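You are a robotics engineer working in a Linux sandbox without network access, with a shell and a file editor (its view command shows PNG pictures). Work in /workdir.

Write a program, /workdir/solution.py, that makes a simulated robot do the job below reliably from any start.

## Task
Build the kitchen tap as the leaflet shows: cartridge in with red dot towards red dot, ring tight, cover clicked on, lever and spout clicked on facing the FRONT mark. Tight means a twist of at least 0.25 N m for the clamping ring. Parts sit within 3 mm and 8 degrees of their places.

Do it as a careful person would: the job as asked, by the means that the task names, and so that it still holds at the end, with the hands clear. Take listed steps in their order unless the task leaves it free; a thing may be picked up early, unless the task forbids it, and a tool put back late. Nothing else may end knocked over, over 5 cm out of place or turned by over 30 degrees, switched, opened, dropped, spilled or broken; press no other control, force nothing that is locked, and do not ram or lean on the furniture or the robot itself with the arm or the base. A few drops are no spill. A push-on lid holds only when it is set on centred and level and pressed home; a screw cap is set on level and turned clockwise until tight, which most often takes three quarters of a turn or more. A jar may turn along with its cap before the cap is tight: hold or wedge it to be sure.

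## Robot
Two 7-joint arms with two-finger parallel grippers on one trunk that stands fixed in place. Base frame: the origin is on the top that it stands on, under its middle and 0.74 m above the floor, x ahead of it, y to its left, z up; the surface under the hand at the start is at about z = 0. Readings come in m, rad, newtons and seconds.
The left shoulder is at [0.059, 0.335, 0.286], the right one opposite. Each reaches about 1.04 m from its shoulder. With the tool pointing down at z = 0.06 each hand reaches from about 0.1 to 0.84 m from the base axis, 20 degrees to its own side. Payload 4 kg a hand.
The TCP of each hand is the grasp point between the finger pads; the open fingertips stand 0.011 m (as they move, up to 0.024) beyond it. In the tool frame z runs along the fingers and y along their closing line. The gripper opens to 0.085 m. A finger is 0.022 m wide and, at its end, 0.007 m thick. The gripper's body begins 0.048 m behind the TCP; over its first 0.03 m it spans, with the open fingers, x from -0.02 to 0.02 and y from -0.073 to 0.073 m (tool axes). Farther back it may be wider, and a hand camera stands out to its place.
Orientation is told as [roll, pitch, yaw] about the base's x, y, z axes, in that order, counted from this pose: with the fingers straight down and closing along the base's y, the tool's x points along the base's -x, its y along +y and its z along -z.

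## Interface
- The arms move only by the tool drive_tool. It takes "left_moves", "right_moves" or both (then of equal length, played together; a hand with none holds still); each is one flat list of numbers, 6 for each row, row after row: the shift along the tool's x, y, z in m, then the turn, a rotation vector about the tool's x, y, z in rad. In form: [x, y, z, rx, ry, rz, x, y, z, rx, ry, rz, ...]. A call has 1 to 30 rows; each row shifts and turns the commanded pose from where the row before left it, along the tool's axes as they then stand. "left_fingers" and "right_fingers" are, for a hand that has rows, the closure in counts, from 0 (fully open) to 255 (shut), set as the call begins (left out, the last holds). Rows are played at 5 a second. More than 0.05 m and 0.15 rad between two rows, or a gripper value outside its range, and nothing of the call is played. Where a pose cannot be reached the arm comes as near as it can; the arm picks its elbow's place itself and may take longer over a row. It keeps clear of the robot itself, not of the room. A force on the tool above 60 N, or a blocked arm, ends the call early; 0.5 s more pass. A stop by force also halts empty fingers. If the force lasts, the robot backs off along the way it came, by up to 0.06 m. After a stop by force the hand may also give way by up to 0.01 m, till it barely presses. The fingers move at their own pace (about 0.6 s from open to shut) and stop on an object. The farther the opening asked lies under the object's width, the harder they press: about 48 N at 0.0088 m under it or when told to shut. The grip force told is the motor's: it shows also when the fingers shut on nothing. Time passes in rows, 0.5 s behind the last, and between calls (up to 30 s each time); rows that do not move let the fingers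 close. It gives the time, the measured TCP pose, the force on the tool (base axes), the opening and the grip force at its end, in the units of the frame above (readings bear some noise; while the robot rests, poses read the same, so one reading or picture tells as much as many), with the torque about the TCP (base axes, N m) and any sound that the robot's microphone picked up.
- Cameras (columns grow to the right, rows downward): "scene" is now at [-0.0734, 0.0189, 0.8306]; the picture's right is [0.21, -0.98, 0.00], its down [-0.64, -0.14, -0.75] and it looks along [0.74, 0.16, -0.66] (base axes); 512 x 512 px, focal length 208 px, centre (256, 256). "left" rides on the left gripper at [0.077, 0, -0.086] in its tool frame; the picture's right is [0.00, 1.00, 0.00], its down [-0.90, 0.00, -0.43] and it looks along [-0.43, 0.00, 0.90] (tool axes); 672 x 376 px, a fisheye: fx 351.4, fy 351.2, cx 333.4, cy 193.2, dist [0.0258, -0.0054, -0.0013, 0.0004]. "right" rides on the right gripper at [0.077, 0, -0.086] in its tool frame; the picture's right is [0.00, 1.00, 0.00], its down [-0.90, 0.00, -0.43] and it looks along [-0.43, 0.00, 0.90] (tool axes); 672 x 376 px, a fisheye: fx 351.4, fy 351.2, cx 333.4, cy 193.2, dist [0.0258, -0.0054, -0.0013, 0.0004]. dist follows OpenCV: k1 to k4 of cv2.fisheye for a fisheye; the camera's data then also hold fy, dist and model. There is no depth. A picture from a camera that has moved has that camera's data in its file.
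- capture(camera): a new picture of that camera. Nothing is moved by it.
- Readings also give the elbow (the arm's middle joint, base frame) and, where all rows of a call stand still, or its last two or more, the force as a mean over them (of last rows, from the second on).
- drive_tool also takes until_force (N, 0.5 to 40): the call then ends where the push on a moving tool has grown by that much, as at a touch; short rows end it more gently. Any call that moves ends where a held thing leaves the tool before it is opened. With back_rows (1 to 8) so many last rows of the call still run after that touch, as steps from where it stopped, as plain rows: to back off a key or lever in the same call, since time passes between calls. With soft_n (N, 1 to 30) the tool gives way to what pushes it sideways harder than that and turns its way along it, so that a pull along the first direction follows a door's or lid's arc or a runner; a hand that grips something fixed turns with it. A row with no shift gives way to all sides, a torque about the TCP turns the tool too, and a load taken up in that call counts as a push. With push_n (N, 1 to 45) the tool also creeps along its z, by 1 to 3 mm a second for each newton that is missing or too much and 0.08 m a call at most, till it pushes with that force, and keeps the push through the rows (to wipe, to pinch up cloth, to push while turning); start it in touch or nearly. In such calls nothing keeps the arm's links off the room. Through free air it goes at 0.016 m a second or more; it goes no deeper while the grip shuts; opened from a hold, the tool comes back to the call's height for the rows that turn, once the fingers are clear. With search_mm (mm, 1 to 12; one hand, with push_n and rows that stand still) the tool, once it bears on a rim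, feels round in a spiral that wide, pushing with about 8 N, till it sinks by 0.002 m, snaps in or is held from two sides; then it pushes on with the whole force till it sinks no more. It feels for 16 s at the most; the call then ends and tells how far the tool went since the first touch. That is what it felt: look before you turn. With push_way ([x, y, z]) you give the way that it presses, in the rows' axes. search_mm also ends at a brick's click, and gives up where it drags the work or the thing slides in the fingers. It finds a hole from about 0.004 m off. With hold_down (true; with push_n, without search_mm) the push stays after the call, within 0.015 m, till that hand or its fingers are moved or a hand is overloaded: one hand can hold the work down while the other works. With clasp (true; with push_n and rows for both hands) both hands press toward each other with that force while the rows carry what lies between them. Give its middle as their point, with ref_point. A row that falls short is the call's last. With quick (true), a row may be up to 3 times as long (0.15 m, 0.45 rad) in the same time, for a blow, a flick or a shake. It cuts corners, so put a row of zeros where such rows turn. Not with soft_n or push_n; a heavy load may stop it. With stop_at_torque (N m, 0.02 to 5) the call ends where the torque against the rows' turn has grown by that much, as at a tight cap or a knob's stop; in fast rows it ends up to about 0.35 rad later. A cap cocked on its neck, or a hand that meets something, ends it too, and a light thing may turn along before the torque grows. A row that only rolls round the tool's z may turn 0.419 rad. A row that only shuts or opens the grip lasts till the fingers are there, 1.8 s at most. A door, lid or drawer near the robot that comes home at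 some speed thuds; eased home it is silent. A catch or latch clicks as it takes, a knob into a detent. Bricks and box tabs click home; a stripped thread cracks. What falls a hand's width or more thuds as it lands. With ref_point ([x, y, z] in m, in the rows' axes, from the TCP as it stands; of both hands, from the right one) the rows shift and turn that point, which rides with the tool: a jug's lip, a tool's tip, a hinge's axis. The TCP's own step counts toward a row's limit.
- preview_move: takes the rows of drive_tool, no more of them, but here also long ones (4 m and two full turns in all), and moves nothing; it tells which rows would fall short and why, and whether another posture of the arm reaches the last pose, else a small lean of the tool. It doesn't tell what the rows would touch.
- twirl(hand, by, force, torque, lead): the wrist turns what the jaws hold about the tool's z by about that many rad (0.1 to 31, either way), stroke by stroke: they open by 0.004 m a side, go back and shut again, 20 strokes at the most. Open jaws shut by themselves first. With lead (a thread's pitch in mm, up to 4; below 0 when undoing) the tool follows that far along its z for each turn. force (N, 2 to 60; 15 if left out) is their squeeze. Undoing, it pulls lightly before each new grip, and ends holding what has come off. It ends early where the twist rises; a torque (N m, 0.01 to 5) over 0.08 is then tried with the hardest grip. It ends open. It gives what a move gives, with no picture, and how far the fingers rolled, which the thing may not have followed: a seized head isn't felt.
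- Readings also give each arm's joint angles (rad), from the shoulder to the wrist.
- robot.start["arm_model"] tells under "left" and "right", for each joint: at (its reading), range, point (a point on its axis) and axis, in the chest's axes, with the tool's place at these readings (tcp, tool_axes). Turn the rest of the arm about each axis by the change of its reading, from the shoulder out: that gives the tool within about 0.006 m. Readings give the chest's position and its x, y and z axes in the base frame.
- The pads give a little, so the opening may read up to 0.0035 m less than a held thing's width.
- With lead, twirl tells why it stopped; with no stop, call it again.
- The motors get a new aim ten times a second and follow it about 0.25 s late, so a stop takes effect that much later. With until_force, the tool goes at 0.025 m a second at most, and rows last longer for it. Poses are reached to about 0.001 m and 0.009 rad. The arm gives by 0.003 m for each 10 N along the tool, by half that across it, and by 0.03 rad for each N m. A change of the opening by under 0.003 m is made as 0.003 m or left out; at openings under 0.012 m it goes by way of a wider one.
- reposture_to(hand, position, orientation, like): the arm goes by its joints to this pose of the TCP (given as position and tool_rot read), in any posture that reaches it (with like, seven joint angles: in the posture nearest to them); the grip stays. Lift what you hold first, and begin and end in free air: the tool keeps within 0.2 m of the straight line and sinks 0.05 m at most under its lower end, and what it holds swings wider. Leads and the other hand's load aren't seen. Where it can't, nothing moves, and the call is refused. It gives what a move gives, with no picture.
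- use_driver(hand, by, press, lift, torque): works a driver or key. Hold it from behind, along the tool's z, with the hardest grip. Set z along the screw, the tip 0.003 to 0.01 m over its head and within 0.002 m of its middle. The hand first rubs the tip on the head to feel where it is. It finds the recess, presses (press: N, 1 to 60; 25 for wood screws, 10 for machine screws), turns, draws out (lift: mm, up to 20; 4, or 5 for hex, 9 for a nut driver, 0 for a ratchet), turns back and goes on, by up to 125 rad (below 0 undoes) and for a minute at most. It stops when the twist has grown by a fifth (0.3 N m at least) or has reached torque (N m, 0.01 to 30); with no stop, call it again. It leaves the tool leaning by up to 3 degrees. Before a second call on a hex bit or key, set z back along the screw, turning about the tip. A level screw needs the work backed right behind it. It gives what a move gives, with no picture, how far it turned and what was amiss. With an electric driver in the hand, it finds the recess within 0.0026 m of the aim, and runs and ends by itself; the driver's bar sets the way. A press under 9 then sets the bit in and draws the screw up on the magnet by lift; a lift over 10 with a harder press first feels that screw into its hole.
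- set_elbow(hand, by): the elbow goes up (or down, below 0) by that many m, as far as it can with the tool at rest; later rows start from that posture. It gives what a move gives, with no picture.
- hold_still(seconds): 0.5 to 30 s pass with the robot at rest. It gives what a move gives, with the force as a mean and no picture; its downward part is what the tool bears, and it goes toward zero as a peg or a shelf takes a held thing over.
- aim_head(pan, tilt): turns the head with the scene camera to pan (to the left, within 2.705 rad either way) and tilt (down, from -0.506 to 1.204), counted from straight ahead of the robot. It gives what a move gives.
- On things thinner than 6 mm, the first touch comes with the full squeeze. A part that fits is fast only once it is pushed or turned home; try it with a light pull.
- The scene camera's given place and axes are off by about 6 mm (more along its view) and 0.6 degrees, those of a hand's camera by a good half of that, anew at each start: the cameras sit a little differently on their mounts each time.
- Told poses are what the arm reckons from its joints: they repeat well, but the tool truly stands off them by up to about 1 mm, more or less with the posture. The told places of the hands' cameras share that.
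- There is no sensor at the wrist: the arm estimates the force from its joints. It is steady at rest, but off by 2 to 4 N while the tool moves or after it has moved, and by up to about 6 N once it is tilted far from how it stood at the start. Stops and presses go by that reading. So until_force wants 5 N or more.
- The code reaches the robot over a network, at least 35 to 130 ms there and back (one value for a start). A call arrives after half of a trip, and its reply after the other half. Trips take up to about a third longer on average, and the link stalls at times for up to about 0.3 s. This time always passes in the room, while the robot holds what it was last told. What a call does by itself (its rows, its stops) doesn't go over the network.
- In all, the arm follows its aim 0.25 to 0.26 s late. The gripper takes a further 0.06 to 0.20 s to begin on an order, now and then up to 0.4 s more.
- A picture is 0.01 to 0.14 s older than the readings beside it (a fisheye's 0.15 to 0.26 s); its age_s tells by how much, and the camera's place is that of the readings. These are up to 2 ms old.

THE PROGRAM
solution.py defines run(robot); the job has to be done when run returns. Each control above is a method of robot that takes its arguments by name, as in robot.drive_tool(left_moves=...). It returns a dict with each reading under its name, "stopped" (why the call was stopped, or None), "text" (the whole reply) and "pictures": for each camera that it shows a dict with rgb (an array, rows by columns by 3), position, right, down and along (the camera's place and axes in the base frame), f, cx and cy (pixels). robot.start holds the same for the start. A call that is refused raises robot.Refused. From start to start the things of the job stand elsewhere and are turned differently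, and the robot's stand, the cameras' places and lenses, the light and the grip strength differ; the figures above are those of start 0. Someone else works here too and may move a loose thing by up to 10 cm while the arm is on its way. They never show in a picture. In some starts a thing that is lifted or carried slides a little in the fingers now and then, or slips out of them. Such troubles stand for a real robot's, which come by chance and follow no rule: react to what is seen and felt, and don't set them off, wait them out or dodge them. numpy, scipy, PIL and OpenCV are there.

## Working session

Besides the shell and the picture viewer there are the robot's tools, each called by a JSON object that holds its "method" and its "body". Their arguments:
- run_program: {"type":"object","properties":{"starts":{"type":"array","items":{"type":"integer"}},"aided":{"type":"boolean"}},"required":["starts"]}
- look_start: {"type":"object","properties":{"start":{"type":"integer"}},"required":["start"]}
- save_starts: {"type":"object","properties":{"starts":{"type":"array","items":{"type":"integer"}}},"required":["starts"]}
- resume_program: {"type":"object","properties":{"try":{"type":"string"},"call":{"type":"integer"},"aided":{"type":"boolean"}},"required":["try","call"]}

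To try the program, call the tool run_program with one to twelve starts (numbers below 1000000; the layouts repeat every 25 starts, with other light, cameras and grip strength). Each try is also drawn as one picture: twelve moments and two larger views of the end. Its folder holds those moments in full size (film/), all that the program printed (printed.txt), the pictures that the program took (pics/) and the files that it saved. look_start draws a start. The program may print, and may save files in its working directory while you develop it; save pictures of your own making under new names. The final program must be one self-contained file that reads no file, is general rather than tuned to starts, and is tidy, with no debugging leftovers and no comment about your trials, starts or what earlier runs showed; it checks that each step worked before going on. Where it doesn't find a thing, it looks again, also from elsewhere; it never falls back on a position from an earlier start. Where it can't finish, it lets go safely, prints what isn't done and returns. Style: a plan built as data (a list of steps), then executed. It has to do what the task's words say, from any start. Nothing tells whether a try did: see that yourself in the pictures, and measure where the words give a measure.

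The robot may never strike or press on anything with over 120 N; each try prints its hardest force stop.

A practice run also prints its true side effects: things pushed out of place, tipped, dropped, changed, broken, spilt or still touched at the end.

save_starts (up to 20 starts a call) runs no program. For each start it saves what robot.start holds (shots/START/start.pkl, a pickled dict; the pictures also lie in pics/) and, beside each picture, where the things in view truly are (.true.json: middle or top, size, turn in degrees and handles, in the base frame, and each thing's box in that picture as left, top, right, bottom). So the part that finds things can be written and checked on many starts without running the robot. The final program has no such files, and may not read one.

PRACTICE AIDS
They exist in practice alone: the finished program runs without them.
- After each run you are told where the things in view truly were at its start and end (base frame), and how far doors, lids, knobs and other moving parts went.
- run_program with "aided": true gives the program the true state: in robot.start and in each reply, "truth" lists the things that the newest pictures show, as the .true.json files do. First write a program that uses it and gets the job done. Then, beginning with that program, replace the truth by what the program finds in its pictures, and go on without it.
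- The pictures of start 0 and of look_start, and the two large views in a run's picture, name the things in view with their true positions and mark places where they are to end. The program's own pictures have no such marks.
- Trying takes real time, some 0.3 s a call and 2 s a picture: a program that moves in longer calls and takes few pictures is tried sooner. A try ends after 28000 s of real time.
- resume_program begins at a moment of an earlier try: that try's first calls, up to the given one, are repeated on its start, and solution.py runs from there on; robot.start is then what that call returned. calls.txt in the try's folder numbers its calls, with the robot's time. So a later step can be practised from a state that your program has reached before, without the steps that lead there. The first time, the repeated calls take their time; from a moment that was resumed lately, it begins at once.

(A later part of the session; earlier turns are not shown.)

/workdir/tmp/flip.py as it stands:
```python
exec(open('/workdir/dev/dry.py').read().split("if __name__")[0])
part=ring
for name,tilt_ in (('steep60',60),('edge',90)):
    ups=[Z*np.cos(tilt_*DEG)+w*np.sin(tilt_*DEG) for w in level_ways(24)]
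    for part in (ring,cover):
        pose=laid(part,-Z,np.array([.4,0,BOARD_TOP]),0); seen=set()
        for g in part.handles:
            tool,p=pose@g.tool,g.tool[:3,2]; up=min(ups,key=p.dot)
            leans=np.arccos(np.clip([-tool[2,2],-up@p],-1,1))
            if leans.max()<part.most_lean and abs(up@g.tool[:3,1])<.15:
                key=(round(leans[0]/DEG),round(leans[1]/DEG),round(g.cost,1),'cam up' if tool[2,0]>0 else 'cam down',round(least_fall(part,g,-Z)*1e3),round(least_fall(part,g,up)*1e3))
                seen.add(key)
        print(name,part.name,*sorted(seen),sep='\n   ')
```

```bash
cd /workdir && cat dev/src/30_vision.py
```

```text
# ---------------------------------------------------------------------------- pictures

REACHES = (7, 5, 3, 2, 1.5)     # pixels: how far a fit looks for edges, round by round


def ramp(values, low, high):
    return np.clip((values - low) / (high - low), 0, 1)


def geometric_mean(weighted):
    values, weights = np.transpose(weighted)
    return np.exp(np.average(np.log(values), weights=weights))


def sample(image, pixels):
    """An image's values at an array of pixel positions."""
    maps = pixels.reshape(len(pixels), -1, 2).astype(np.float32)
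    values = cv2.remap(image, maps, None, cv2.INTER_LINEAR, borderMode=cv2.BORDER_REPLICATE)
    return values.reshape(*pixels.shape[:-1], *image.shape[2:])


def likeness(colour, rgb):
    """How much white-balanced pixels look like a named colour, from 0 to 1."""
    red, green, blue = np.moveaxis(np.log(rgb + 6), -1, 0)
    warm, ruddy = red - blue, red - green
    if colour == "blue":
        return ramp(-warm, 0.25, 0.6)
    if colour == "red":
        return ramp(ruddy, 0.4, 0.75) * ramp(green - blue, 0.45, 0.25)
    if colour == "brass":
        return ramp(green - blue, 0.35, 0.6)
    if colour == "teak":
        return ramp(ruddy, 0.13, 0.19) * ramp(green - blue, 0.45, 0.33)
    if colour == "label":
        return ramp(green, 4.5, 4.9) * ramp(ruddy, 0.2, 0.1)
    neutral = ramp(np.hypot(warm, ruddy), 0.32, 0.18)
    return neutral * ramp(green, 5.1, 4.8) if colour == "dark" else neutral


@dataclass
class Camera:
    """What has been learnt about a camera: its true seat on the mount and its colour cast."""
    mount: np.ndarray = field(default_factory=lambda: np.eye(4))
    balance: np.ndarray = field(default_factory=lambda: np.ones(3, np.float32))
    calibrated: bool = False


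class View:
    """One picture, with the camera's place and the robot's parts that block its sight."""

    def __init__(self, picture, camera, blinds):
        self.picture, self.camera, self.blinds = picture, camera, blinds
        left, _, right = np.linalg.svd(np.array([picture[k] for k in ("right", "down", "along")]).T)
        self.told = frame(picture["position"], left @ right)
        self.focal = np.array([picture["f"], picture.get("fy", picture["f"])])
        self.middle = np.array([picture["cx"], picture["cy"]])
        self.lens = picture.get("dist")
        self.image = cv2.GaussianBlur(np.asarray(picture["rgb"], np.float32), (0, 0), 0.6)
        self.size = np.array(self.image.shape[1::-1])

    @property
    def pose(self):
        return self.told @ self.camera.mount

    @property
    def eye(self):
        return self.pose[:3, 3]

    def bulge(self, angle):
        return np.polyval([*self.lens[::-1], 1], angle ** 2)

    def project(self, points):
        local = carry(inverse(self.pose), points)
        if self.lens is None:
            scale = 1 / np.maximum(local[..., 2], 1e-6)
        else:
            out = np.hypot(local[..., 0], local[..., 1]) + 1e-12
            angle = np.arctan2(out, local[..., 2])
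            scale = angle * self.bulge(angle) / out
        return local[..., :2] * scale[..., None] * self.focal + self.middle

    def on_level(self, pixels, height):
        """Where the rays of fisheye pixels meet a level plane."""
        flat = (pixels - self.middle) / self.focal
        angle = out = np.linalg.norm(flat, axis=-1, keepdims=True)
        for _ in range(4):
            angle = out / self.bulge(angle)
        rays = np.c_[unit(flat) * np.sin(angle), np.cos(angle)] @ self.pose[:3, :3].T
        return self.eye + rays * (height - self.eye[2]) / rays[:, 2:]

    def colours(self, points):
        return sample(self.image, self.project(points)) * self.camera.balance

    def sees(self, points, bodies=()):
        pixels = self.project(points)
        seen = ((pixels > 4) & (pixels < self.size - 5)).all(-1)
        for body in (*bodies, *self.blinds):
            seen[seen] = ~body.hides(points[seen], self.eye)
        return seen

    def pixel_size(self, point):
        return np.linalg.norm(point - self.eye) / self.focal[0]

    def trace(self, lines, reach):
        """Finds the picture's edge beside each outline point.

        Gives the pixels' direction across the outline, how far off the edge lies, and how
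        clear it is from 0 to 1.
        """
        pixels = self.project(lines[:, :3])
        along = unit(self.project(lines[:, :3] + 1e-4 * lines[:, 3:]) - pixels)
        across = along[:, ::-1] * (1, -1)
        steps = np.arange(-reach - 1, reach + 1.1, 0.5)
        strip = (pixels[:, None, None] + across[:, None, None] * steps[:, None, None]
                 + along[:, None, None] * np.array([[-1.5], [0], [1.5]]))
        strip = sample(self.image, strip) * self.camera.balance
        profile = strip.mean(2)
        slope = np.linalg.norm(profile[:, 2:] - profile[:, :-2], axis=-1)
        askew = np.linalg.norm(strip[:, 2:-2, 2] - strip[:, 2:-2, 0], axis=-1) / 3
        before, here, after = slope[:, :-2], slope[:, 1:-1], slope[:, 2:]
        clear = (here >= before) * (here > after) * here ** 2 / (here ** 2 + 4 * askew ** 2 + 16)
        merit = clear * here ** 0.3 * np.exp(-(steps[2:-2] / reach) ** 2)
        best = np.arange(len(lines)), merit.argmax(1)
        finer = (after - before)[best] / np.maximum((2 * here - before - after)[best], 1e-3) / 4
        return across, steps[2:-2][best[1]] + np.clip(finer, -0.25, 0.25), clear[best]


def level_grid(centre, count, cell, height):
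    steps = np.arange(-count, count + 1) * cell
    return grid(centre[0] + steps, centre[1] + steps, [height]).reshape(len(steps), -1, 3)


class Sight:
    """Pictures of one place, the known bodies that stand in them, and which of those bear print."""

    def __init__(self, views, known=(), printed=()):
        self.views, self.known, self.printed = views, known, printed
        self.known_outlines = {}

    def shows(self, view, points, body=None):
        """Which points a view sees past the known bodies and past the body that they lie on."""
        seen = view.sees(points, [body] if body else [])
        seen[seen] = view.sees(points[seen] + 3 * MM * unit(view.eye - points[seen]), self.known)
        return seen

    def shows_plainly(self, view, points):
        """Which points a view sees, and not against print that could be mistaken for things."""
        return self.shows(view, points) & view.sees(points + unit(points - view.eye), self.printed)

    def outline(self, view, body, spacing=3):
        lines = body.outline(view.eye, spacing * view.pixel_size(body.middle))
        return lines[self.shows(view, lines[:, :3], body)]

    def off_known(self, view, points):
        """By how many pixels points miss the outlines of the known bodies."""
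        if view not in self.known_outlines:
            drawing = np.ones(view.size[::-1], np.uint8)
            for body in self.known:
                columns, rows = np.rint(view.project(self.outline(view, body, 2)[:, :3])).astype(int).T
                drawing[rows, columns] = 0
            self.known_outlines[view] = cv2.distanceTransform(drawing, cv2.DIST_C, 3)
        return sample(self.known_outlines[view], view.project(points))

    def fit(self, body, give, pivot=None, reaches=REACHES):
        """Moves a body until its outline lies on the pictures' edges.

        give says how readily it shifts along and turns about the axes of the pivot's frame.
        """
        pivot = shift(body.middle) if pivot is None else pivot
        give = np.multiply(give, [MM] * 3 + [DEG] * 3)
        nudges = 1e-5 * np.vstack([0 * X, pivot[:3, :3].T])[:, None]
        moved, placed = np.zeros(6), body
        for reach in reaches:
            slopes, offsets, weights = [], [], []
            for view in self.views:
                lines = self.outline(view, placed)
                if len(lines) < 5:
                    continue
                across, offset, clear = view.trace(lines, reach)
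                pixels = view.project(lines[:, :3] + nudges)
                pull = ((pixels[1:] - pixels[0]) * across).sum(-1).T / 1e-5
                arm = carry(inverse(pivot), lines[:, :3]) - moved[:3]
                slopes.append(np.c_[pull, np.cross(arm, pull)] * give)
                offsets.append(offset)
                weights.append(clear)
            if not slopes:
                break
            slope, offset, weight = np.vstack(slopes), np.hstack(offsets), np.hstack(weights)
            step = np.zeros(6)
            for scale in (1.0, 0.5, 0.35, 0.3, 0.3):
                trusted = slope.T * weight / reach / (1 + ((offset - slope @ step) / (scale * reach)) ** 2)
                step = np.linalg.solve(trusted @ slope + np.eye(6), trusted @ offset - moved / give)
            step *= give
            moved = twist(frame(moved[:3] + step[:3], turn(step[3:]) @ turn(moved[3:])))
            placed = body.at(pivot @ untwist(moved) @ inverse(pivot) @ body.pose)
        return placed

    def edge_support(self, body):
        """How well the pictures' edges, in every direction, bear a body out; from 0 to 1."""
        groups = [(0.1, 0.1)]
        for view in self.views:
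            lines = self.outline(view, body)
            if len(lines):
                lines = lines[self.off_known(view, lines[:, :3]) > 1.5]
            if len(lines):
                across, offset, clear = view.trace(lines, 2)
                directions = np.rint(bearing(across.T) / np.pi * 4) % 4
                for direction in range(4):
                    marks = (clear * np.exp(-(offset / 1.1) ** 2))[directions == direction]
                    groups.append(((marks.sum() + 0.5) / (len(marks) + 5), len(marks) ** 0.5))
        return geometric_mean(groups)

    def support(self, body):
        """The edges' support, lessened for each of the body's colours that does not show."""
        shades = {}
        for view in self.views:
            for colour, points in body.patches(6 * view.pixel_size(body.middle)):
                points = points[self.shows(view, points, body)]
                if len(points):
                    shades.setdefault(colour, []).extend(likeness(colour, view.colours(points)))
        return self.edge_support(body) * geometric_mean([(1, 10)] + [
            (0.3 + 0.7 * ramp(np.mean(marks), 0.1, 0.5), min(len(marks), 30)) for marks in shades.values()])

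    def best_fit(self, bodies, give, pivot=None):
        return max((self.fit(body, give, pivot) for body in bodies), key=self.support)


class Field:
    """Level slices through pictures of a square of the table, to sweep shapes across."""

    DIRECTIONS = 8
    SLICE = 4 * MM

    def __init__(self, sight, centre, half, cell):
        self.sight, self.centre, self.cell = sight, centre, cell
        self.count = int(half / cell)
        self.slices, self.charts = {}, {}

    def slice(self, level):
        """For each view: its colours on a level, their gradients' moments and where it sees."""
        if level not in self.slices:
            points = level_grid(self.centre, self.count, self.cell, level * self.SLICE)
            self.slices[level] = []
            for view in self.sight.views:
                rgb = view.colours(points)
                dx, dy = np.gradient(cv2.GaussianBlur(rgb, (0, 0), 0.6), axis=(0, 1))
                moments = cv2.GaussianBlur(np.dstack([(dx * dx).sum(-1), 2 * (dx * dy).sum(-1),
                                                      (dy * dy).sum(-1)]), (0, 0), 0.9)
                coarse = points[::4, ::4]
                seen = self.sight.shows_plainly(view, coarse.reshape(-1, 3)).reshape(coarse.shape[:2])
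                seen = cv2.erode(cv2.resize(seen.astype(np.float32), rgb.shape[:2]), None)
                seen *= ramp(self.sight.off_known(view, points), 1.5, 3)
                self.slices[level].append((rgb, moments, seen))
        return self.slices[level]

    def chart(self, level, feature):
        """How strongly a colour, or an edge of a numbered direction, shows on a level."""
        def respond(rgb, moments):
            if isinstance(feature, str):
                return 0.6 * likeness(feature, rgb)
            cos, sin = np.cos(feature * np.pi / self.DIRECTIONS), np.sin(feature * np.pi / self.DIRECTIONS)
            across = np.maximum(moments @ np.float32([sin * sin, -cos * sin, cos * cos]), 0)
            along = np.maximum(moments @ np.float32([cos * cos, cos * sin, sin * sin]), 0)
            return cv2.GaussianBlur(across / (across + 5 * along + 60), (0, 0), 0.6)

        if (level, feature) not in self.charts:
            shown = sum(respond(rgb, moments) * seen for rgb, moments, seen in self.slice(level))
            seen = sum(seen for _, _, seen in self.slice(level))
            self.charts[level, feature] = np.float32(shown / (seen + 0.5))
        return self.charts[level, feature]

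    def score(self, points, features):
        """The mean response at the points, for every shift of them across the field."""
        size = 2 * self.count + 1
        total = np.zeros((size, size), np.float32)
        cells = np.rint(points / (self.cell, self.cell, self.SLICE)).astype(int).tolist()
        for (i, j, level), feature in zip(cells, features):
            total[max(0, -i):size - max(0, i), max(0, -j):size - max(0, j)] += self.chart(
                level, feature)[max(0, i):size - max(0, -i), max(0, j):size - max(0, -j)]
        return total / len(points)

    def marks(self, body):
        """What shows of a body from above: its level edges, sorted by direction, and its colours."""
        sky = np.array([0.3, 0.2, 10])
        lines = body.outline(sky, self.cell)
        lines = lines[~body.hides(lines[:, :3], sky) & (np.abs(lines[:, 5]) < 0.5)]
        lines = lines[::len(lines) // 70 + 1]
        directions = np.rint(bearing(lines[:, 3:].T) / np.pi * 2) % 2
        shades = [(colour, point) for colour, points in body.patches(self.cell)
                  for point in points[~body.hides(points, sky)]]
        return [lines[directions == each] for each in set(directions)], shades[::len(shades) // 35 + 1]

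    def sweep(self, shape, rest, floors, is_round, keep):
        """The likeliest places, with their scores, of a shape that lies in one way on a floor."""
        skin = shape.at(rest).skin(0.004)
        middle = (skin.min(0) + skin.max(0)) / 2
        body = shape.at(shift(-middle[:2], -skin[:, 2].min()) @ rest)
        radius = np.linalg.norm(skin[:, :2] - middle[:2], axis=1).max()
        edges, shades = self.marks(body)
        peaks = []
        yaws = [0] if is_round else spread(0, 2 * np.pi, 2.2 * self.cell / radius)
        for floor, yaw in itertools.product(floors, yaws):
            pose = shift(0, 0, floor) @ turn(Z, yaw)
            groups = [([point for _, point in shades], [colour for colour, _ in shades])]
            for lines in edges:
                bins = np.rint((bearing(lines[:, 3:].T) + yaw) / np.pi * self.DIRECTIONS)
                groups.append((lines[:, :3], (bins.astype(int) % self.DIRECTIONS).tolist()))
            weights = np.sqrt([len(features) for _, features in groups])
            total = sum(weight * np.log(self.score(carry(pose, points), features) + 0.03)
                        for weight, (points, features) in zip((weights / weights.sum()).tolist(), groups))
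            for _ in range(keep):
                _, best, _, (j, i) = cv2.minMaxLoc(total)
                cv2.circle(total, (j, i), int(radius / 2 / self.cell), -9, -1)
                place = self.centre[:2] + (np.array([i, j]) - self.count) * self.cell
                peaks.append((best, shift(place, 0) @ pose))
        found = []
        for best, pose in sorted(peaks, key=lambda peak: -peak[0]):
            if all(distance > radius / 2 or angle > 1
                   for distance, angle in (apart(pose, other) for _, other in found)):
                found.append((best, pose))
            if len(found) == keep:
                break
        return [(best, shape.at(pose @ body.pose)) for best, pose in found]


def balance_colours(views, stone):
    """Takes a camera's colour cast from the slab's grey stone."""
    camera = views[0].camera
    points = carry(stone.pose, grid(spread(-0.09, 0.09, 0.004), spread(-0.05, 0.06, 0.004), [SLAB_TOP]))
    colours = np.vstack([view.colours(points)[view.sees(points, [stone])] for view in views])
    if len(colours):
        grey = np.median(colours, axis=0) / camera.balance
        camera.balance = np.float32(grey.mean() / grey * STONE_TINT)


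def calibrate(views, stone):
    """Finds a hand camera's true seat from the slab's speckles; tells whether the pictures agreed."""
    camera, sift = views[0].camera, cv2.SIFT_create(contrastThreshold=0.02)
    cell, count = 0.5 * MM, 260
    points = level_grid(stone.pose[:3, 3], count, cell, SLAB_TOP)
    on_top = (np.abs(carry(stone.back, points)[..., :2]) < (0.098, 0.068)).all(-1)
    marks = []
    for view in views:
        grey = np.uint8(np.minimum(view.colours(points).mean(-1), 255))
        keys, looks = sift.detectAndCompute(grey, np.uint8(on_top))
        if len(keys) < 20:
            continue
        cells = np.array([key.pt[::-1] for key in keys]) - 0.25
        places = points[0, 0] + np.c_[cells * cell, np.zeros(len(cells))]
        seen = view.sees(places + 2 * MM * Z, [stone])
        if seen.sum() >= 20:
            marks.append((view, places[seen], looks[seen]))
    pairs = []
    for (one, here, one_looks), (other, there, other_looks) in itertools.combinations(marks, 2):
        matches = [(best.queryIdx, best.trainIdx)
                   for best, second in cv2.BFMatcher().knnMatch(one_looks, other_looks, k=2)
                   if best.distance < 0.75 * second.distance
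                   and np.linalg.norm(here[best.queryIdx] - there[best.trainIdx]) < 0.015]
        if len(matches) >= 8:
            first, second = np.transpose(matches)
            pairs.append((one, one.project(here[first]), other, other.project(there[second])))
    if len(pairs) < len(views):
        return False
    doubt = np.r_[[4 * MM] * 3, [0.5 * DEG] * 3, MM]

    def misfit(errors):
        camera.mount = untwist(errors[:6] * doubt[:6])
        height = SLAB_TOP + errors[6] * doubt[6]
        gaps = [(one.on_level(here, height) - other.on_level(there, height))[:, :2].ravel()
                / np.sqrt(len(here) / 20 + 1) for one, here, other, there in pairs]
        return np.r_[np.hstack(gaps) / (0.5 * MM), errors / 2]

    errors = least_squares(misfit, np.zeros(7), loss="soft_l1").x
    errors = least_squares(misfit, errors, loss="cauchy").x
    agreed = np.median(np.abs(misfit(errors))) < 0.5
    if not agreed:
        camera.mount = np.eye(4)
    return agreed
```

```bash
cd /workdir && cat dev/log.py dev/flip.py dev/dry.py; cat tmp/rf.py; cat dev/stats.py; ls; ls tries 2>/dev/null | tail -5
```

```text
# ---- dev logging
import pickle, time, traceback
_LOG=[]; _F=[None]; _T0=time.process_time(); _AID=[False]; _TRUE={}
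_NAMES={'cartridge':'tap cartridge','clamping ring':'clamping ring','cover':'tap cover','lever':'tap lever','spout':'tap spout','slab':'tap slab'}
def _t(): return f"[{_F[0].link.readings['t']:.0f}s c{_F[0].link.calls}]"
def _p(P): return f"({P[0,3]*1e3:.1f},{P[1,3]*1e3:.1f},{P[2,3]*1e3:.1f}) y{heading(P)/DEG:.1f} t{tilt(P)/DEG:.1f}"
def _w(P): v=twist(P); return '['+' '.join(f'{x:.1f}' for x in np.r_[v[:3]/MM,v[3:]/DEG])+']'
def _note(*a): _LOG.append(('text',' '.join(map(str,(_t(),*a)))))
def _wrap(cls,name,after=None,before=None):
    f=getattr(cls,name)
    def g(self,*a,**k):
        s=before(self,*a,**k) if before else None
        r=f(self,*a,**k)
        if after: after(self,r,s,*a,**k)
        return r
    setattr(cls,name,g)
Link.calls=0
def _call(self,r,s,control,**k):
    self.calls+=1
    if r['stopped'] or 'heard' in r['text']: _note('  !',control,str(r['stopped'])[:110],[l for l in r['text'].splitlines() if 'heard' in l])
_wrap(Link,'call',_call)
def _picture(self,camera):
    r=self.robot.capture(camera=camera); self.calls+=1
    for x in r.get('truth') or []: _TRUE[x['name']]=x
    return r['pictures'][camera]
Link.picture=_picture
def _look(self,v,s):
    h=self.hand
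    _LOG.append(('view',dict(call=self.link.calls,side=h.side,pic=v.picture,tool=h.pose,gap=h.gap,mount=h.camera.mount.copy(),balance=h.camera.balance.copy(),
        load=h.load and (h.load.part.name,h.load.hold.copy()),places={t.name:self.bench.body(t).pose for t in self.bench.places},truth=dict(_TRUE),by=traceback.extract_stack()[-4].name+'/'+traceback.extract_stack()[-3].name)))
_wrap(Lookout,'look',_look)
_wrap(Bench,'candidates',lambda self,r,s,thing,views,*a,**k:_note('cand',thing.name,*a[3:],f'{time.process_time()-s:.1f}s',*[f'{sp:.2f} {_p(b.pose)}' for sp,b in r[:2]]),lambda *a,**k:time.process_time())
_wrap(Lookout,'learn_camera',lambda self,r,s:_note('camera',self.hand.side,_w(self.hand.camera.mount),'slab',_p(self.bench.places[slab])))
_wrap(Fitter,'shove',None,lambda self,part:print(_t(),'shove',part.name,_p(self.bench.places[part])))
_wrap(Fitter,'take',lambda self,r,s,hand,part,holds:r and _note('took',part.name,self.hand.side,f'gap {self.hand.gap*1e3:.1f} lean {tilt(self.hand.pose@TOOL_DOWN)/DEG:.0f} hover-fit',_w(inverse(s)@self.bench.places[part]),len(holds),'holds'),lambda self,hand,part,holds:self.bench.places[part])
def _hold(self,r,s,view):
    h=self.hand; _note('hold',_w(h.load.hold@inverse(s)),f'support {self.bench.sight([view],h.load.part).edge_support(h.held):.2f}')
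_wrap(Fitter,'check_hold',_hold,lambda self,view:self.hand.load.hold)
_wrap(Fitter,'aim',lambda self,r,s,**k:_note('  seat',_w(inverse(s)@self.bench.seat(self.hand.load.part)),f'h {self.held_height()*1e3:.1f}'),lambda self,**k:self.bench.seat(self.hand.load.part))
_wrap(Fitter,'remeasure_hold',lambda self,r,s,view:_note('remeasured',_w(self.hand.load.hold@inverse(s)),f'own support {self.bench.sight([view],self.hand.load.part).edge_support(self.hand.held):.2f}'),lambda self,view:self.hand.load.hold)
_wrap(Lookout,'side_view',lambda self,r,s:_note('side view',r is not None))
def _bear(self,r,s,force,seconds=1,**k):
    f=_F[0]; off=_w(inverse(f.bench.seat(self.load.part)@turn(Z,self.load.swivel))@self.held.pose) if self.load else f'tips {(self.pose[2,3]-finger_reach(self.gap))*1e3:.1f}'
    _note('  bear',force,*k,self.reading('ft_force'),off)
_wrap(Hand,'bear_down',_bear)
_wrap(Fitter,'insert',lambda self,r,s,part:_note('entered',part.name,_w(inverse(self.bench.seat(part)@turn(Z,self.hand.load.swivel))@self.hand.held.pose),f'swivel {self.hand.load.swivel/DEG:.0f}',self.hand.reading('ft_force')))
_wrap(Lookout,'examine',lambda self,r,s,part,guess:r and apart(self.bench.seat(part),self.bench.places[part])[0]<.05 and _note('seen',part.name,_w(inverse(self.bench.seat(part))@self.bench.places[part])))
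_wrap(Fitter,'turn_over',None,lambda self,part:print(_t(),'turn over',part.name,_p(self.bench.places[part])))
_wrap(Fitter,'recover',None,lambda self,s:s and (print(_t()),_note('SETBACK',s)))
_wrap(Hand,'roll_to',lambda self,r,s,a:_note('  roll',s.round(2),'->',self.joints.round(2)),lambda self,a:self.joints)
_wrap(Fitter,'__init__',lambda self,r,s,robot:_F.__setitem__(0,self))
_run=run
def run(robot):
    try: _run(robot)
    finally:
        print(_t(),f'cpu {time.process_time()-_T0:.0f}s')
        open('log.txt','w').write('\n'.join(x for k,x in _LOG if k=='text')+'\n')
        pickle.dump([x for k,x in _LOG if k=='view'],open('views.pkl','wb'))
_call0=Link.call
def _call1(self,control,**k):
    try: return _call0(self,control,**k)
    except Unreachable as e:
        _note('  refused',str(e)[:200],np.round(k.get('position',[]),3),np.round(k.get('like',[]),2),'from',np.round(self.readings.get(f"{k.get('hand')}_joint angles",[]),2)); raise
Link.call=_call1
_wrap(Hand,'reach',lambda self,r,s,options,ob:r is None and _note('  reach failed',self.side,len(options),'options',traceback.extract_stack()[-3].name))
_wrap(Hand,'reposture',lambda self,r,s,pose,joints:(np.abs(self.joints-joints).max()>.3 or np.abs(s-joints).max()>2.8) and _note('  repostured',s.round(2),'->',joints.round(2),'got',self.joints.round(2)),lambda self,pose,joints:self.joints)

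# ---- dev: lays each disc upside down first and shoves lying parts, to rehearse the recovery
_perform=perform; _SEEN=set()
def _lay(f,part,ups):
    f.find(part); pose=f.bench.places[part]
    for hand in f.hands_for(pose[:3,3]):
        for hold in itertools.islice(f.holds(hand,part,pose,part.handles,ups),6):
            rests=[r for r in itertools.islice(f.rests(hand,part,hold.grip,hold.up,pose[:3,3]),30) if any(any(f.holds(h,part,r,part.handles,[-Z])) for h in f.hands) or len(ups)==1][:4]
            if rests and f.take(hand,part,[hold]):
                f.lift(); f.set_down(rests); print(_t(),'laid',part.name,_p(f.bench.places[part])); return
def perform(f,step):
    part=step.part
    if part not in _SEEN:
        _SEEN.add(part)
        if part.is_round:
            _lay(f,part,level_ways(24)); _lay(f,part,[-Z])
        f.find(part)
        if part is not spout and tilt(f.bench.places[part])>8*DEG:
            was=f.bench.places[part]; f.shove(part); hoped=f.bench.places[part]; f.find(part)
            print(_t(),'shoved',_p(was),'->',_p(f.bench.places[part]),'hoped',_p(hoped))
    _perform(f,step)
def _ex(self,r,s,part,guess):
    x=_TRUE.get(_NAMES[part.name]); _note('  examine',part.name,r,'middle',(self.bench.body(part).middle*1e3).round() if r else '','true',x and (x['centre'],x['yaw'],x['tilt']))
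_wrap(Lookout,'examine',_ex)
# offline stand-in: kinematics + oracle vision, to test planning.  usage: dry.py layouts [drop part] [seeds]
exec(open('/workdir/dev/lib.py').read())
import traceback,copy
np.seterr(all='ignore')
def true_world(n):
    t=layout(n); W={}
    W[slab]=shift(t['tap slab']['centre'][:2],0)@turn(Z,t['tap slab']['yaw']*DEG)
    for b in BOARDS: W[b]=shift(t[b.name]['centre'][:2],0)@turn(Z,t[b.name]['yaw']*DEG)
    x=t['tap leaflet']; W[leaflet]=shift(x['centre'][:2],0)@turn(Z,x['yaw']*DEG)@shift(0,.0005,0)
    for p in PARTS: W[p]=tpose(t,NAMES[p.name])
    W[spout]=W[spout_board]@spout.holder
    x=t['tap cartridge']
    if x['tilt']>10:
        W[cartridge]=pickle.load(open('/workdir/tmp/lying.pkl','rb'))[n%25]
    return W
class Fake:
    class Refused(Exception): pass
    def __init__(s,n,drop=None,seed=0):
        s.start=pickle.load(open(f'/workdir/shots/{n}/start.pkl','rb')); s.r=dict(s.start); s.W=true_world(n); s.held={}; s.calls=0; s.warn=[]
        s.arm={k:Arm(s.start,k) for k in('left','right')}; s.drop=drop; s.rng=np.random.default_rng(seed); s.fast=set(); s.dropped=None
    def pose(s,h): return frame(s.r[h+'_position'],Rotation.from_euler('xyz',s.r[h+'_tool_rot']).as_matrix())@TOOL_DOWN
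    def put(s,h,P,q):
        s.r[h+'_position']=P[:3,3].copy(); s.r[h+'_tool_rot']=Rotation.from_matrix((P@TOOL_DOWN)[:3,:3]).as_euler('xyz'); s.r[h+'_joint angles']=np.array(q)
        if h in s.held: s.W[s.held[h][0]]=P@s.held[h][1]
    def reply(s,stopped=None,text=''):
        s.calls+=1; s.r=dict(s.r,stopped=stopped,text=text,t=s.r['t']+3); return s.r
    def bodies(s,*wo): return {t:t.shape.at(P) for t,P in s.W.items() if t not in wo}
    def check(s,h,P,what):
        part=s.held.get(h,(None,))[0]; pts=carry(P,np.vstack([finger_points(round(s.r[h+'_finger_gap']+.002,4),.01),WRIST.skin(.03)]))
        for t,b in list(s.bodies(part,getattr(s,'ghost',None)).items())+[(None,TABLE)]:
            d=b.nearness(pts,.003).min()
            if d<-.0007 and not(t in PARTS and t.clicks and d>-.004): s.note(f'HIT hand {what} {t and t.name} {d*1e3:.0f}')
            if part is not None:
                d=b.nearness(part.shape.at(P@s.held[h][1]).skin(.006),.003).min()
                near=apart(P@s.held[h][1],s.W[slab]@part.seat@np.eye(4))[0]<.04 or t is part.board
                if d<-.003 and not near: s.note(f'HIT {part.name} {what} {t and t.name} {d*1e3:.0f}')
    def note(s,x):
        x+=' in '+'/'.join([f.name for f in traceback.extract_stack() if f.filename.endswith(('60_lookout.py','70_fitter.py'))][-2:])
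        if x not in s.warn: s.warn.append(x)
    def reposture_to(s,hand,position,orientation,like):
        P=frame(position,Rotation.from_euler('xyz',orientation).as_matrix())@TOOL_DOWN
        for T in s.arm[hand].forward(np.linspace(s.r[hand+'_joint angles'],like,8))[0][1:-1]: s.check(hand,T,'reposture')
        s.put(hand,P,like); s.check(hand,P,'reposture')
        if hand in s.held and s.held[hand][0] is s.drop: s.fall(hand)
        return s.reply()
    def fall(s,h):
        part,_=s.held.pop(h); s.drop=None; s.r[h+'_finger_gap']=0.; a=s.W[part][:3,3]; b=true_world_cache[part][:3,3]
        for _ in range(1000):
            up=part.ups[s.rng.integers(len(part.ups))]
            if (part is lever or part is spout) and up[2]==1 or part.is_round and (up[0]==1 and s.rng.random()<.7 or up[2]==1): continue
            f=s.rng.random(); xy=(a*f+b*(1-f))[:2]+s.rng.normal(0,.04,2)
            for floor in(0,BOARD_TOP,SLAB_TOP):
                P=laid(part,up,np.r_[xy,floor],s.rng.random()*6.28); sk=part.shape.at(P).skin(.004); O=[TABLE,*s.bodies(part).values()]
                if clearance(sk,O)>-.0008 and clearance(np.r_[part.shape.at(P).middle[:2],floor][None],O)<.0015:
                    s.W[part]=P; s.dropped=f'{part.name} up{np.round(up,1)} {pstr(P)}'; return
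    def drive_tool(s,left_moves=None,right_moves=None,left_fingers=None,right_fingers=None,push_n=None,**k):
        h='left' if left_moves else 'right'; rows=np.reshape(left_moves or right_moves,(-1,6)); f=left_fingers if left_moves else right_fingers
        P=s.pose(h); A=s.arm[h]; q=np.array(s.r[h+'_joint angles']); text=''
        if f is not None:
            gap=.085*(1-f/255)
            if h in s.held and gap>s.r[h+'_finger_gap']+.002:
                part,_=s.held.pop(h)
                if part is lever and tilt(s.W[part])<.1 and s.W[part][2,3]<.016:
                    s.W[part]=laid(part,part.ups[1],np.r_[part.shape.at(s.W[part]).middle[:2],BOARD_TOP],heading(s.W[part]))
            elif gap<s.r[h+'_finger_gap'] and not getattr(s,'ghost',None):
                for part in PARTS:
                    L=carry(inverse(P),part.shape.at(s.W[part]).skin(.002)); tip=finger_reach(.03)
                    L=L[(abs(L[:,0])<.011)&(L[:,2]<tip)&(L[:,2]>tip-.037)&(abs(L[:,1])<s.r[h+'_finger_gap']/2)]
                    if len(L) and np.ptp(L[:,1])>gap and part not in s.fast: gap=np.ptp(L[:,1]); s.held[h]=(part,inverse(P)@s.W[part]); break
            s.r[h+'_finger_gap']=gap
        for row in rows:
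            if not row.any(): continue
            P0=P; P=P@untwist(row); goal=A.forward(q[None])[0][0]@untwist(row)
            for _ in range(3):
                F=A.forward(np.vstack([q,q+np.eye(7)*1e-4]))[0]; J=np.array([twist(inverse(F[0])@G) for G in F[1:]]).T/1e-4
                q=q+np.linalg.pinv(J,1e-3)@twist(inverse(F[0])@goal)
            if (q<A.low).any() or (q>A.high).any(): s.note(f'LIMIT {h} joint {np.flatnonzero((q<A.low)|(q>A.high))+1}')
            s.put(h,P,q); s.check(h,P,'slide')
        s.r[h+'_ft_force']=np.array([0,0,push_n or 0.])
        if push_n and push_n>15:
            for part in PARTS:
                seat=s.W[slab]@part.seat; off=(inverse(seat)@s.W[part])[:3,3]
                if part not in s.fast and np.hypot(*off[:2])<.002 and off[2]<part.entry:
                    if h in s.held: s.put(h,shift(0,0,-off[2])@P,q)
                    else: s.W[part]=shift(0,0,-off[2])@s.W[part]
                    if part.clicks: text='heard: snap'; s.fast.add(part)
                    elif push_n>25: s.fast.add(part)
        return s.reply(text=text)
    def twirl(s,**k): s.W[ring]=s.W[slab]@ring.seat; s.fast.add(ring); return s.reply('torque asked for')
    def hold_still(s,**k): return s.reply()
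    def aim_head(s,**k): return s.reply()
    def capture(s,camera):
        p=dict(s.start['pictures'][camera]); p['rgb']=np.zeros((8,8,3))
        if camera!='scene': p['position']=carry(s.pose(camera),(.077,0,-.086))
        return {'pictures':{camera:p}}
R=[None]
def truth_for(body):
    if body.known is BOARD.known: return min((R[0].W[b] for b in BOARDS),key=lambda P:apart(P,body.pose)[0])
    for t,P in R[0].W.items():
        if t.shape.known is body.known: return P
def _fit(self,body,give,pivot=None,reaches=None):
    P=truth_for(body)
    t=[t for t in R[0].W if t.shape.known is body.known]
    if t and t[0].is_round: P=min((P@turn(Z,a) for a in [heading(inverse(P)@body.pose)]),key=lambda Q:apart(Q,body.pose)[1])
    return body.at(P) if apart(P,body.pose)[0]<.012 else body
def _support(self,body):
    if body.known is PEGS.known: return float(apart(body.pose,R[0].W[spout_board])[0]<.01)
    return .5*(apart(truth_for(body),body.pose)[0]<.002)
def _cand(self,thing,views,centre,half,cell=0,leaning=False):
    Ps=[R[0].W[b] for b in BOARDS] if thing is any_board else [R[0].W[thing]]
    Ps=sorted(Ps,key=lambda P:np.linalg.norm(P[:2,3]-centre[:2]))
    return [(.5,thing.shape.at(P)) for P in Ps if np.abs(thing.shape.at(P).middle-centre)[:2].max()<half]
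Sight.fit=_fit; Sight.support=Sight.edge_support=_support; Bench.candidates=_cand; calibrate=lambda *a:True; balance_colours=lambda *a:None
_aim=Fitter.aim
def aim(self,in_doubt=False):
    _aim(self,in_doubt or (SIDE and self.held_height()<.05))
Fitter.aim=aim
_side=Lookout.side_view
def side(self):
    h=self.hand; v=_side(self); _took.append('side:'+('none' if v is None else f'{np.degrees(np.arcsin(abs(unit((v.eye-h.held.middle)*(1,1,0))@h.pose[:3,0]))):.0f}')); return v
Lookout.side_view=side
import os; SIDE=bool(os.environ.get('SIDE'))
FULL=list(PLAN); PRE=[]
_ts=Fitter.take_stock
def ts(self):
    _ts(self)
    for p in PRE: self.bench.places[p]=self.bench.seat(p); self.bench.fitted.append(p)
Fitter.take_stock=ts
_took=[]
_take=Fitter.take
def take(self,hand,part,holds):
    r=_take(self,hand,part,holds); _took.append(f'{part.name[:3]}:{self.hand.side[0]}{tilt(self.hand.pose@TOOL_DOWN)/DEG:.0f}' if r else 'noway'); return r
_shove=Fitter.shove
def shove(self,part):
    f=R[0]; f.ghost=part; P=self.bench.places[part]
    try: _shove(self,part)
    finally: f.ghost=None
    f.W[part]=self.bench.places[part]; _took.append(f'SHOVE{apart(P,f.W[part])[0]*1e3:.0f}/{tilt(self.hand.pose@TOOL_DOWN)/DEG:.0f}')
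Fitter.shove=shove
Fitter.take=take
def dry(n,drop=None,seed=0):
    global true_world_cache
    R[0]=f=Fake(n,drop,seed+100*n); true_world_cache=dict(f.W); _took.clear(); t=time.process_time(); out=[]
    globals()['print']=lambda *a:out.append(' '.join(map(str,a)))
    try:
        if drop is not None:
            k=PARTS.index(drop); PLAN[:]=FULL[k:k+1]
            for p in PARTS[:k]: f.W[p]=f.W[slab]@p.seat; f.fast.add(p)
            PRE[:]=PARTS[:k]; f.fast|=set(PARTS[k+1:])
        run(f)
    except Exception: out.append(traceback.format_exc())
    del globals()['print']
    bad=[o for o in out if not o.startswith('Done')]; bad=[f'{o} x{bad.count(o)}' for o in dict.fromkeys(bad) if not o.startswith('NOT')]+[o for o in bad if o.startswith('NOT')][:1]
    print(n,seed,'OK ' if len(f.fast)==5 else 'FAIL',f'{f.calls}c {time.process_time()-t:.0f}s',' '.join(_took),f.dropped or '',*['\n     '+b for b in bad+f.warn],flush=True)
if __name__=='__main__':
    for n in eval(sys.argv[1]):
        for seed in range(int(sys.argv[3]) if len(sys.argv)>3 else 1): dry(n,eval(sys.argv[2]) if len(sys.argv)>2 else None,seed)
exec(open('/workdir/dev/lib.py').read())
import re
S=pickle.load(open('/workdir/shots/0/start.pkl','rb')); A={k:Arm(S,k) for k in('left','right')}
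for f in sorted(glob.glob('/workdir/runs/04[1]_*/log.txt')+glob.glob('/workdir/runs/037_*/log.txt')):
    for l in open(f):
        if 'refused' not in l: continue
        p,q,q0=[np.array(x.split(),float) for x in re.findall(r'\[([-\d. ]+)\]',l)[-3:]]
        side=min(A,key=lambda k:np.linalg.norm(A[k].forward(q[None])[0][0][:3,3]-p)); J=np.linspace(q0,q,11); P=A[side].forward(J)[0]
        dev=[apart(a,b)[1]/DEG for a,b in zip(P[1:],between(P[0],P[-1],10))]
        print(f.split('/')[-2][4:],l.split(']')[0],side[0],q0,q,'z',(P[::5,2,3]*1e3).round(),'lean',[round(tilt(x@TOOL_DOWN)/DEG) for x in P[::5]],'maxlean',round(max(tilt(x@TOOL_DOWN) for x in P)/DEG),'dev',round(max(dev)),'turn',round(apart(P[0],P[-1])[1]/DEG), l[l.index('refused:')+9:][:25])
import re,glob,sys
for f in sorted(sum([glob.glob(f'/workdir/runs/{p}*/log.txt') for p in sys.argv[1:]],[])):
    part='';ev=[];snap=[];last=None;lines=open(f).read().splitlines()
    for i,l in enumerate(lines):
        m=re.search(r'took (\w+)',l)
        if m: part=m.group(1)[:3]; ev.append(part)
        m=re.search(r'\] (hold|remeasured) \[(.*?)\]',l)
        if m:
            v=[float(x) for x in m.group(2).split()]
            if max(map(abs,v[:3]))>1.2 or abs(v[4])>1.5: ev[-1]+=f'({m.group(1)[0]} x{v[0]} z{v[2]} r{v[4]})'
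        if 'slipped' in l: ev[-1]+='(DROP)'
        elif 'SETBACK' in l and ev and not ev[-1].endswith('!'): ev[-1]+='!'
        if 'search_mm' in l: ev[-1]+='s'
        if 'snap' in l: snap.append(part+re.search(r'bear (\d+)',lines[i+1]).group(1) if 'bear' in lines[i+1] else part+'?')
    print(f.split('/')[-2],' '.join(ev),'| snaps',*snap)
dev
pics
runs
shots
solution.py
start0
tmp
```

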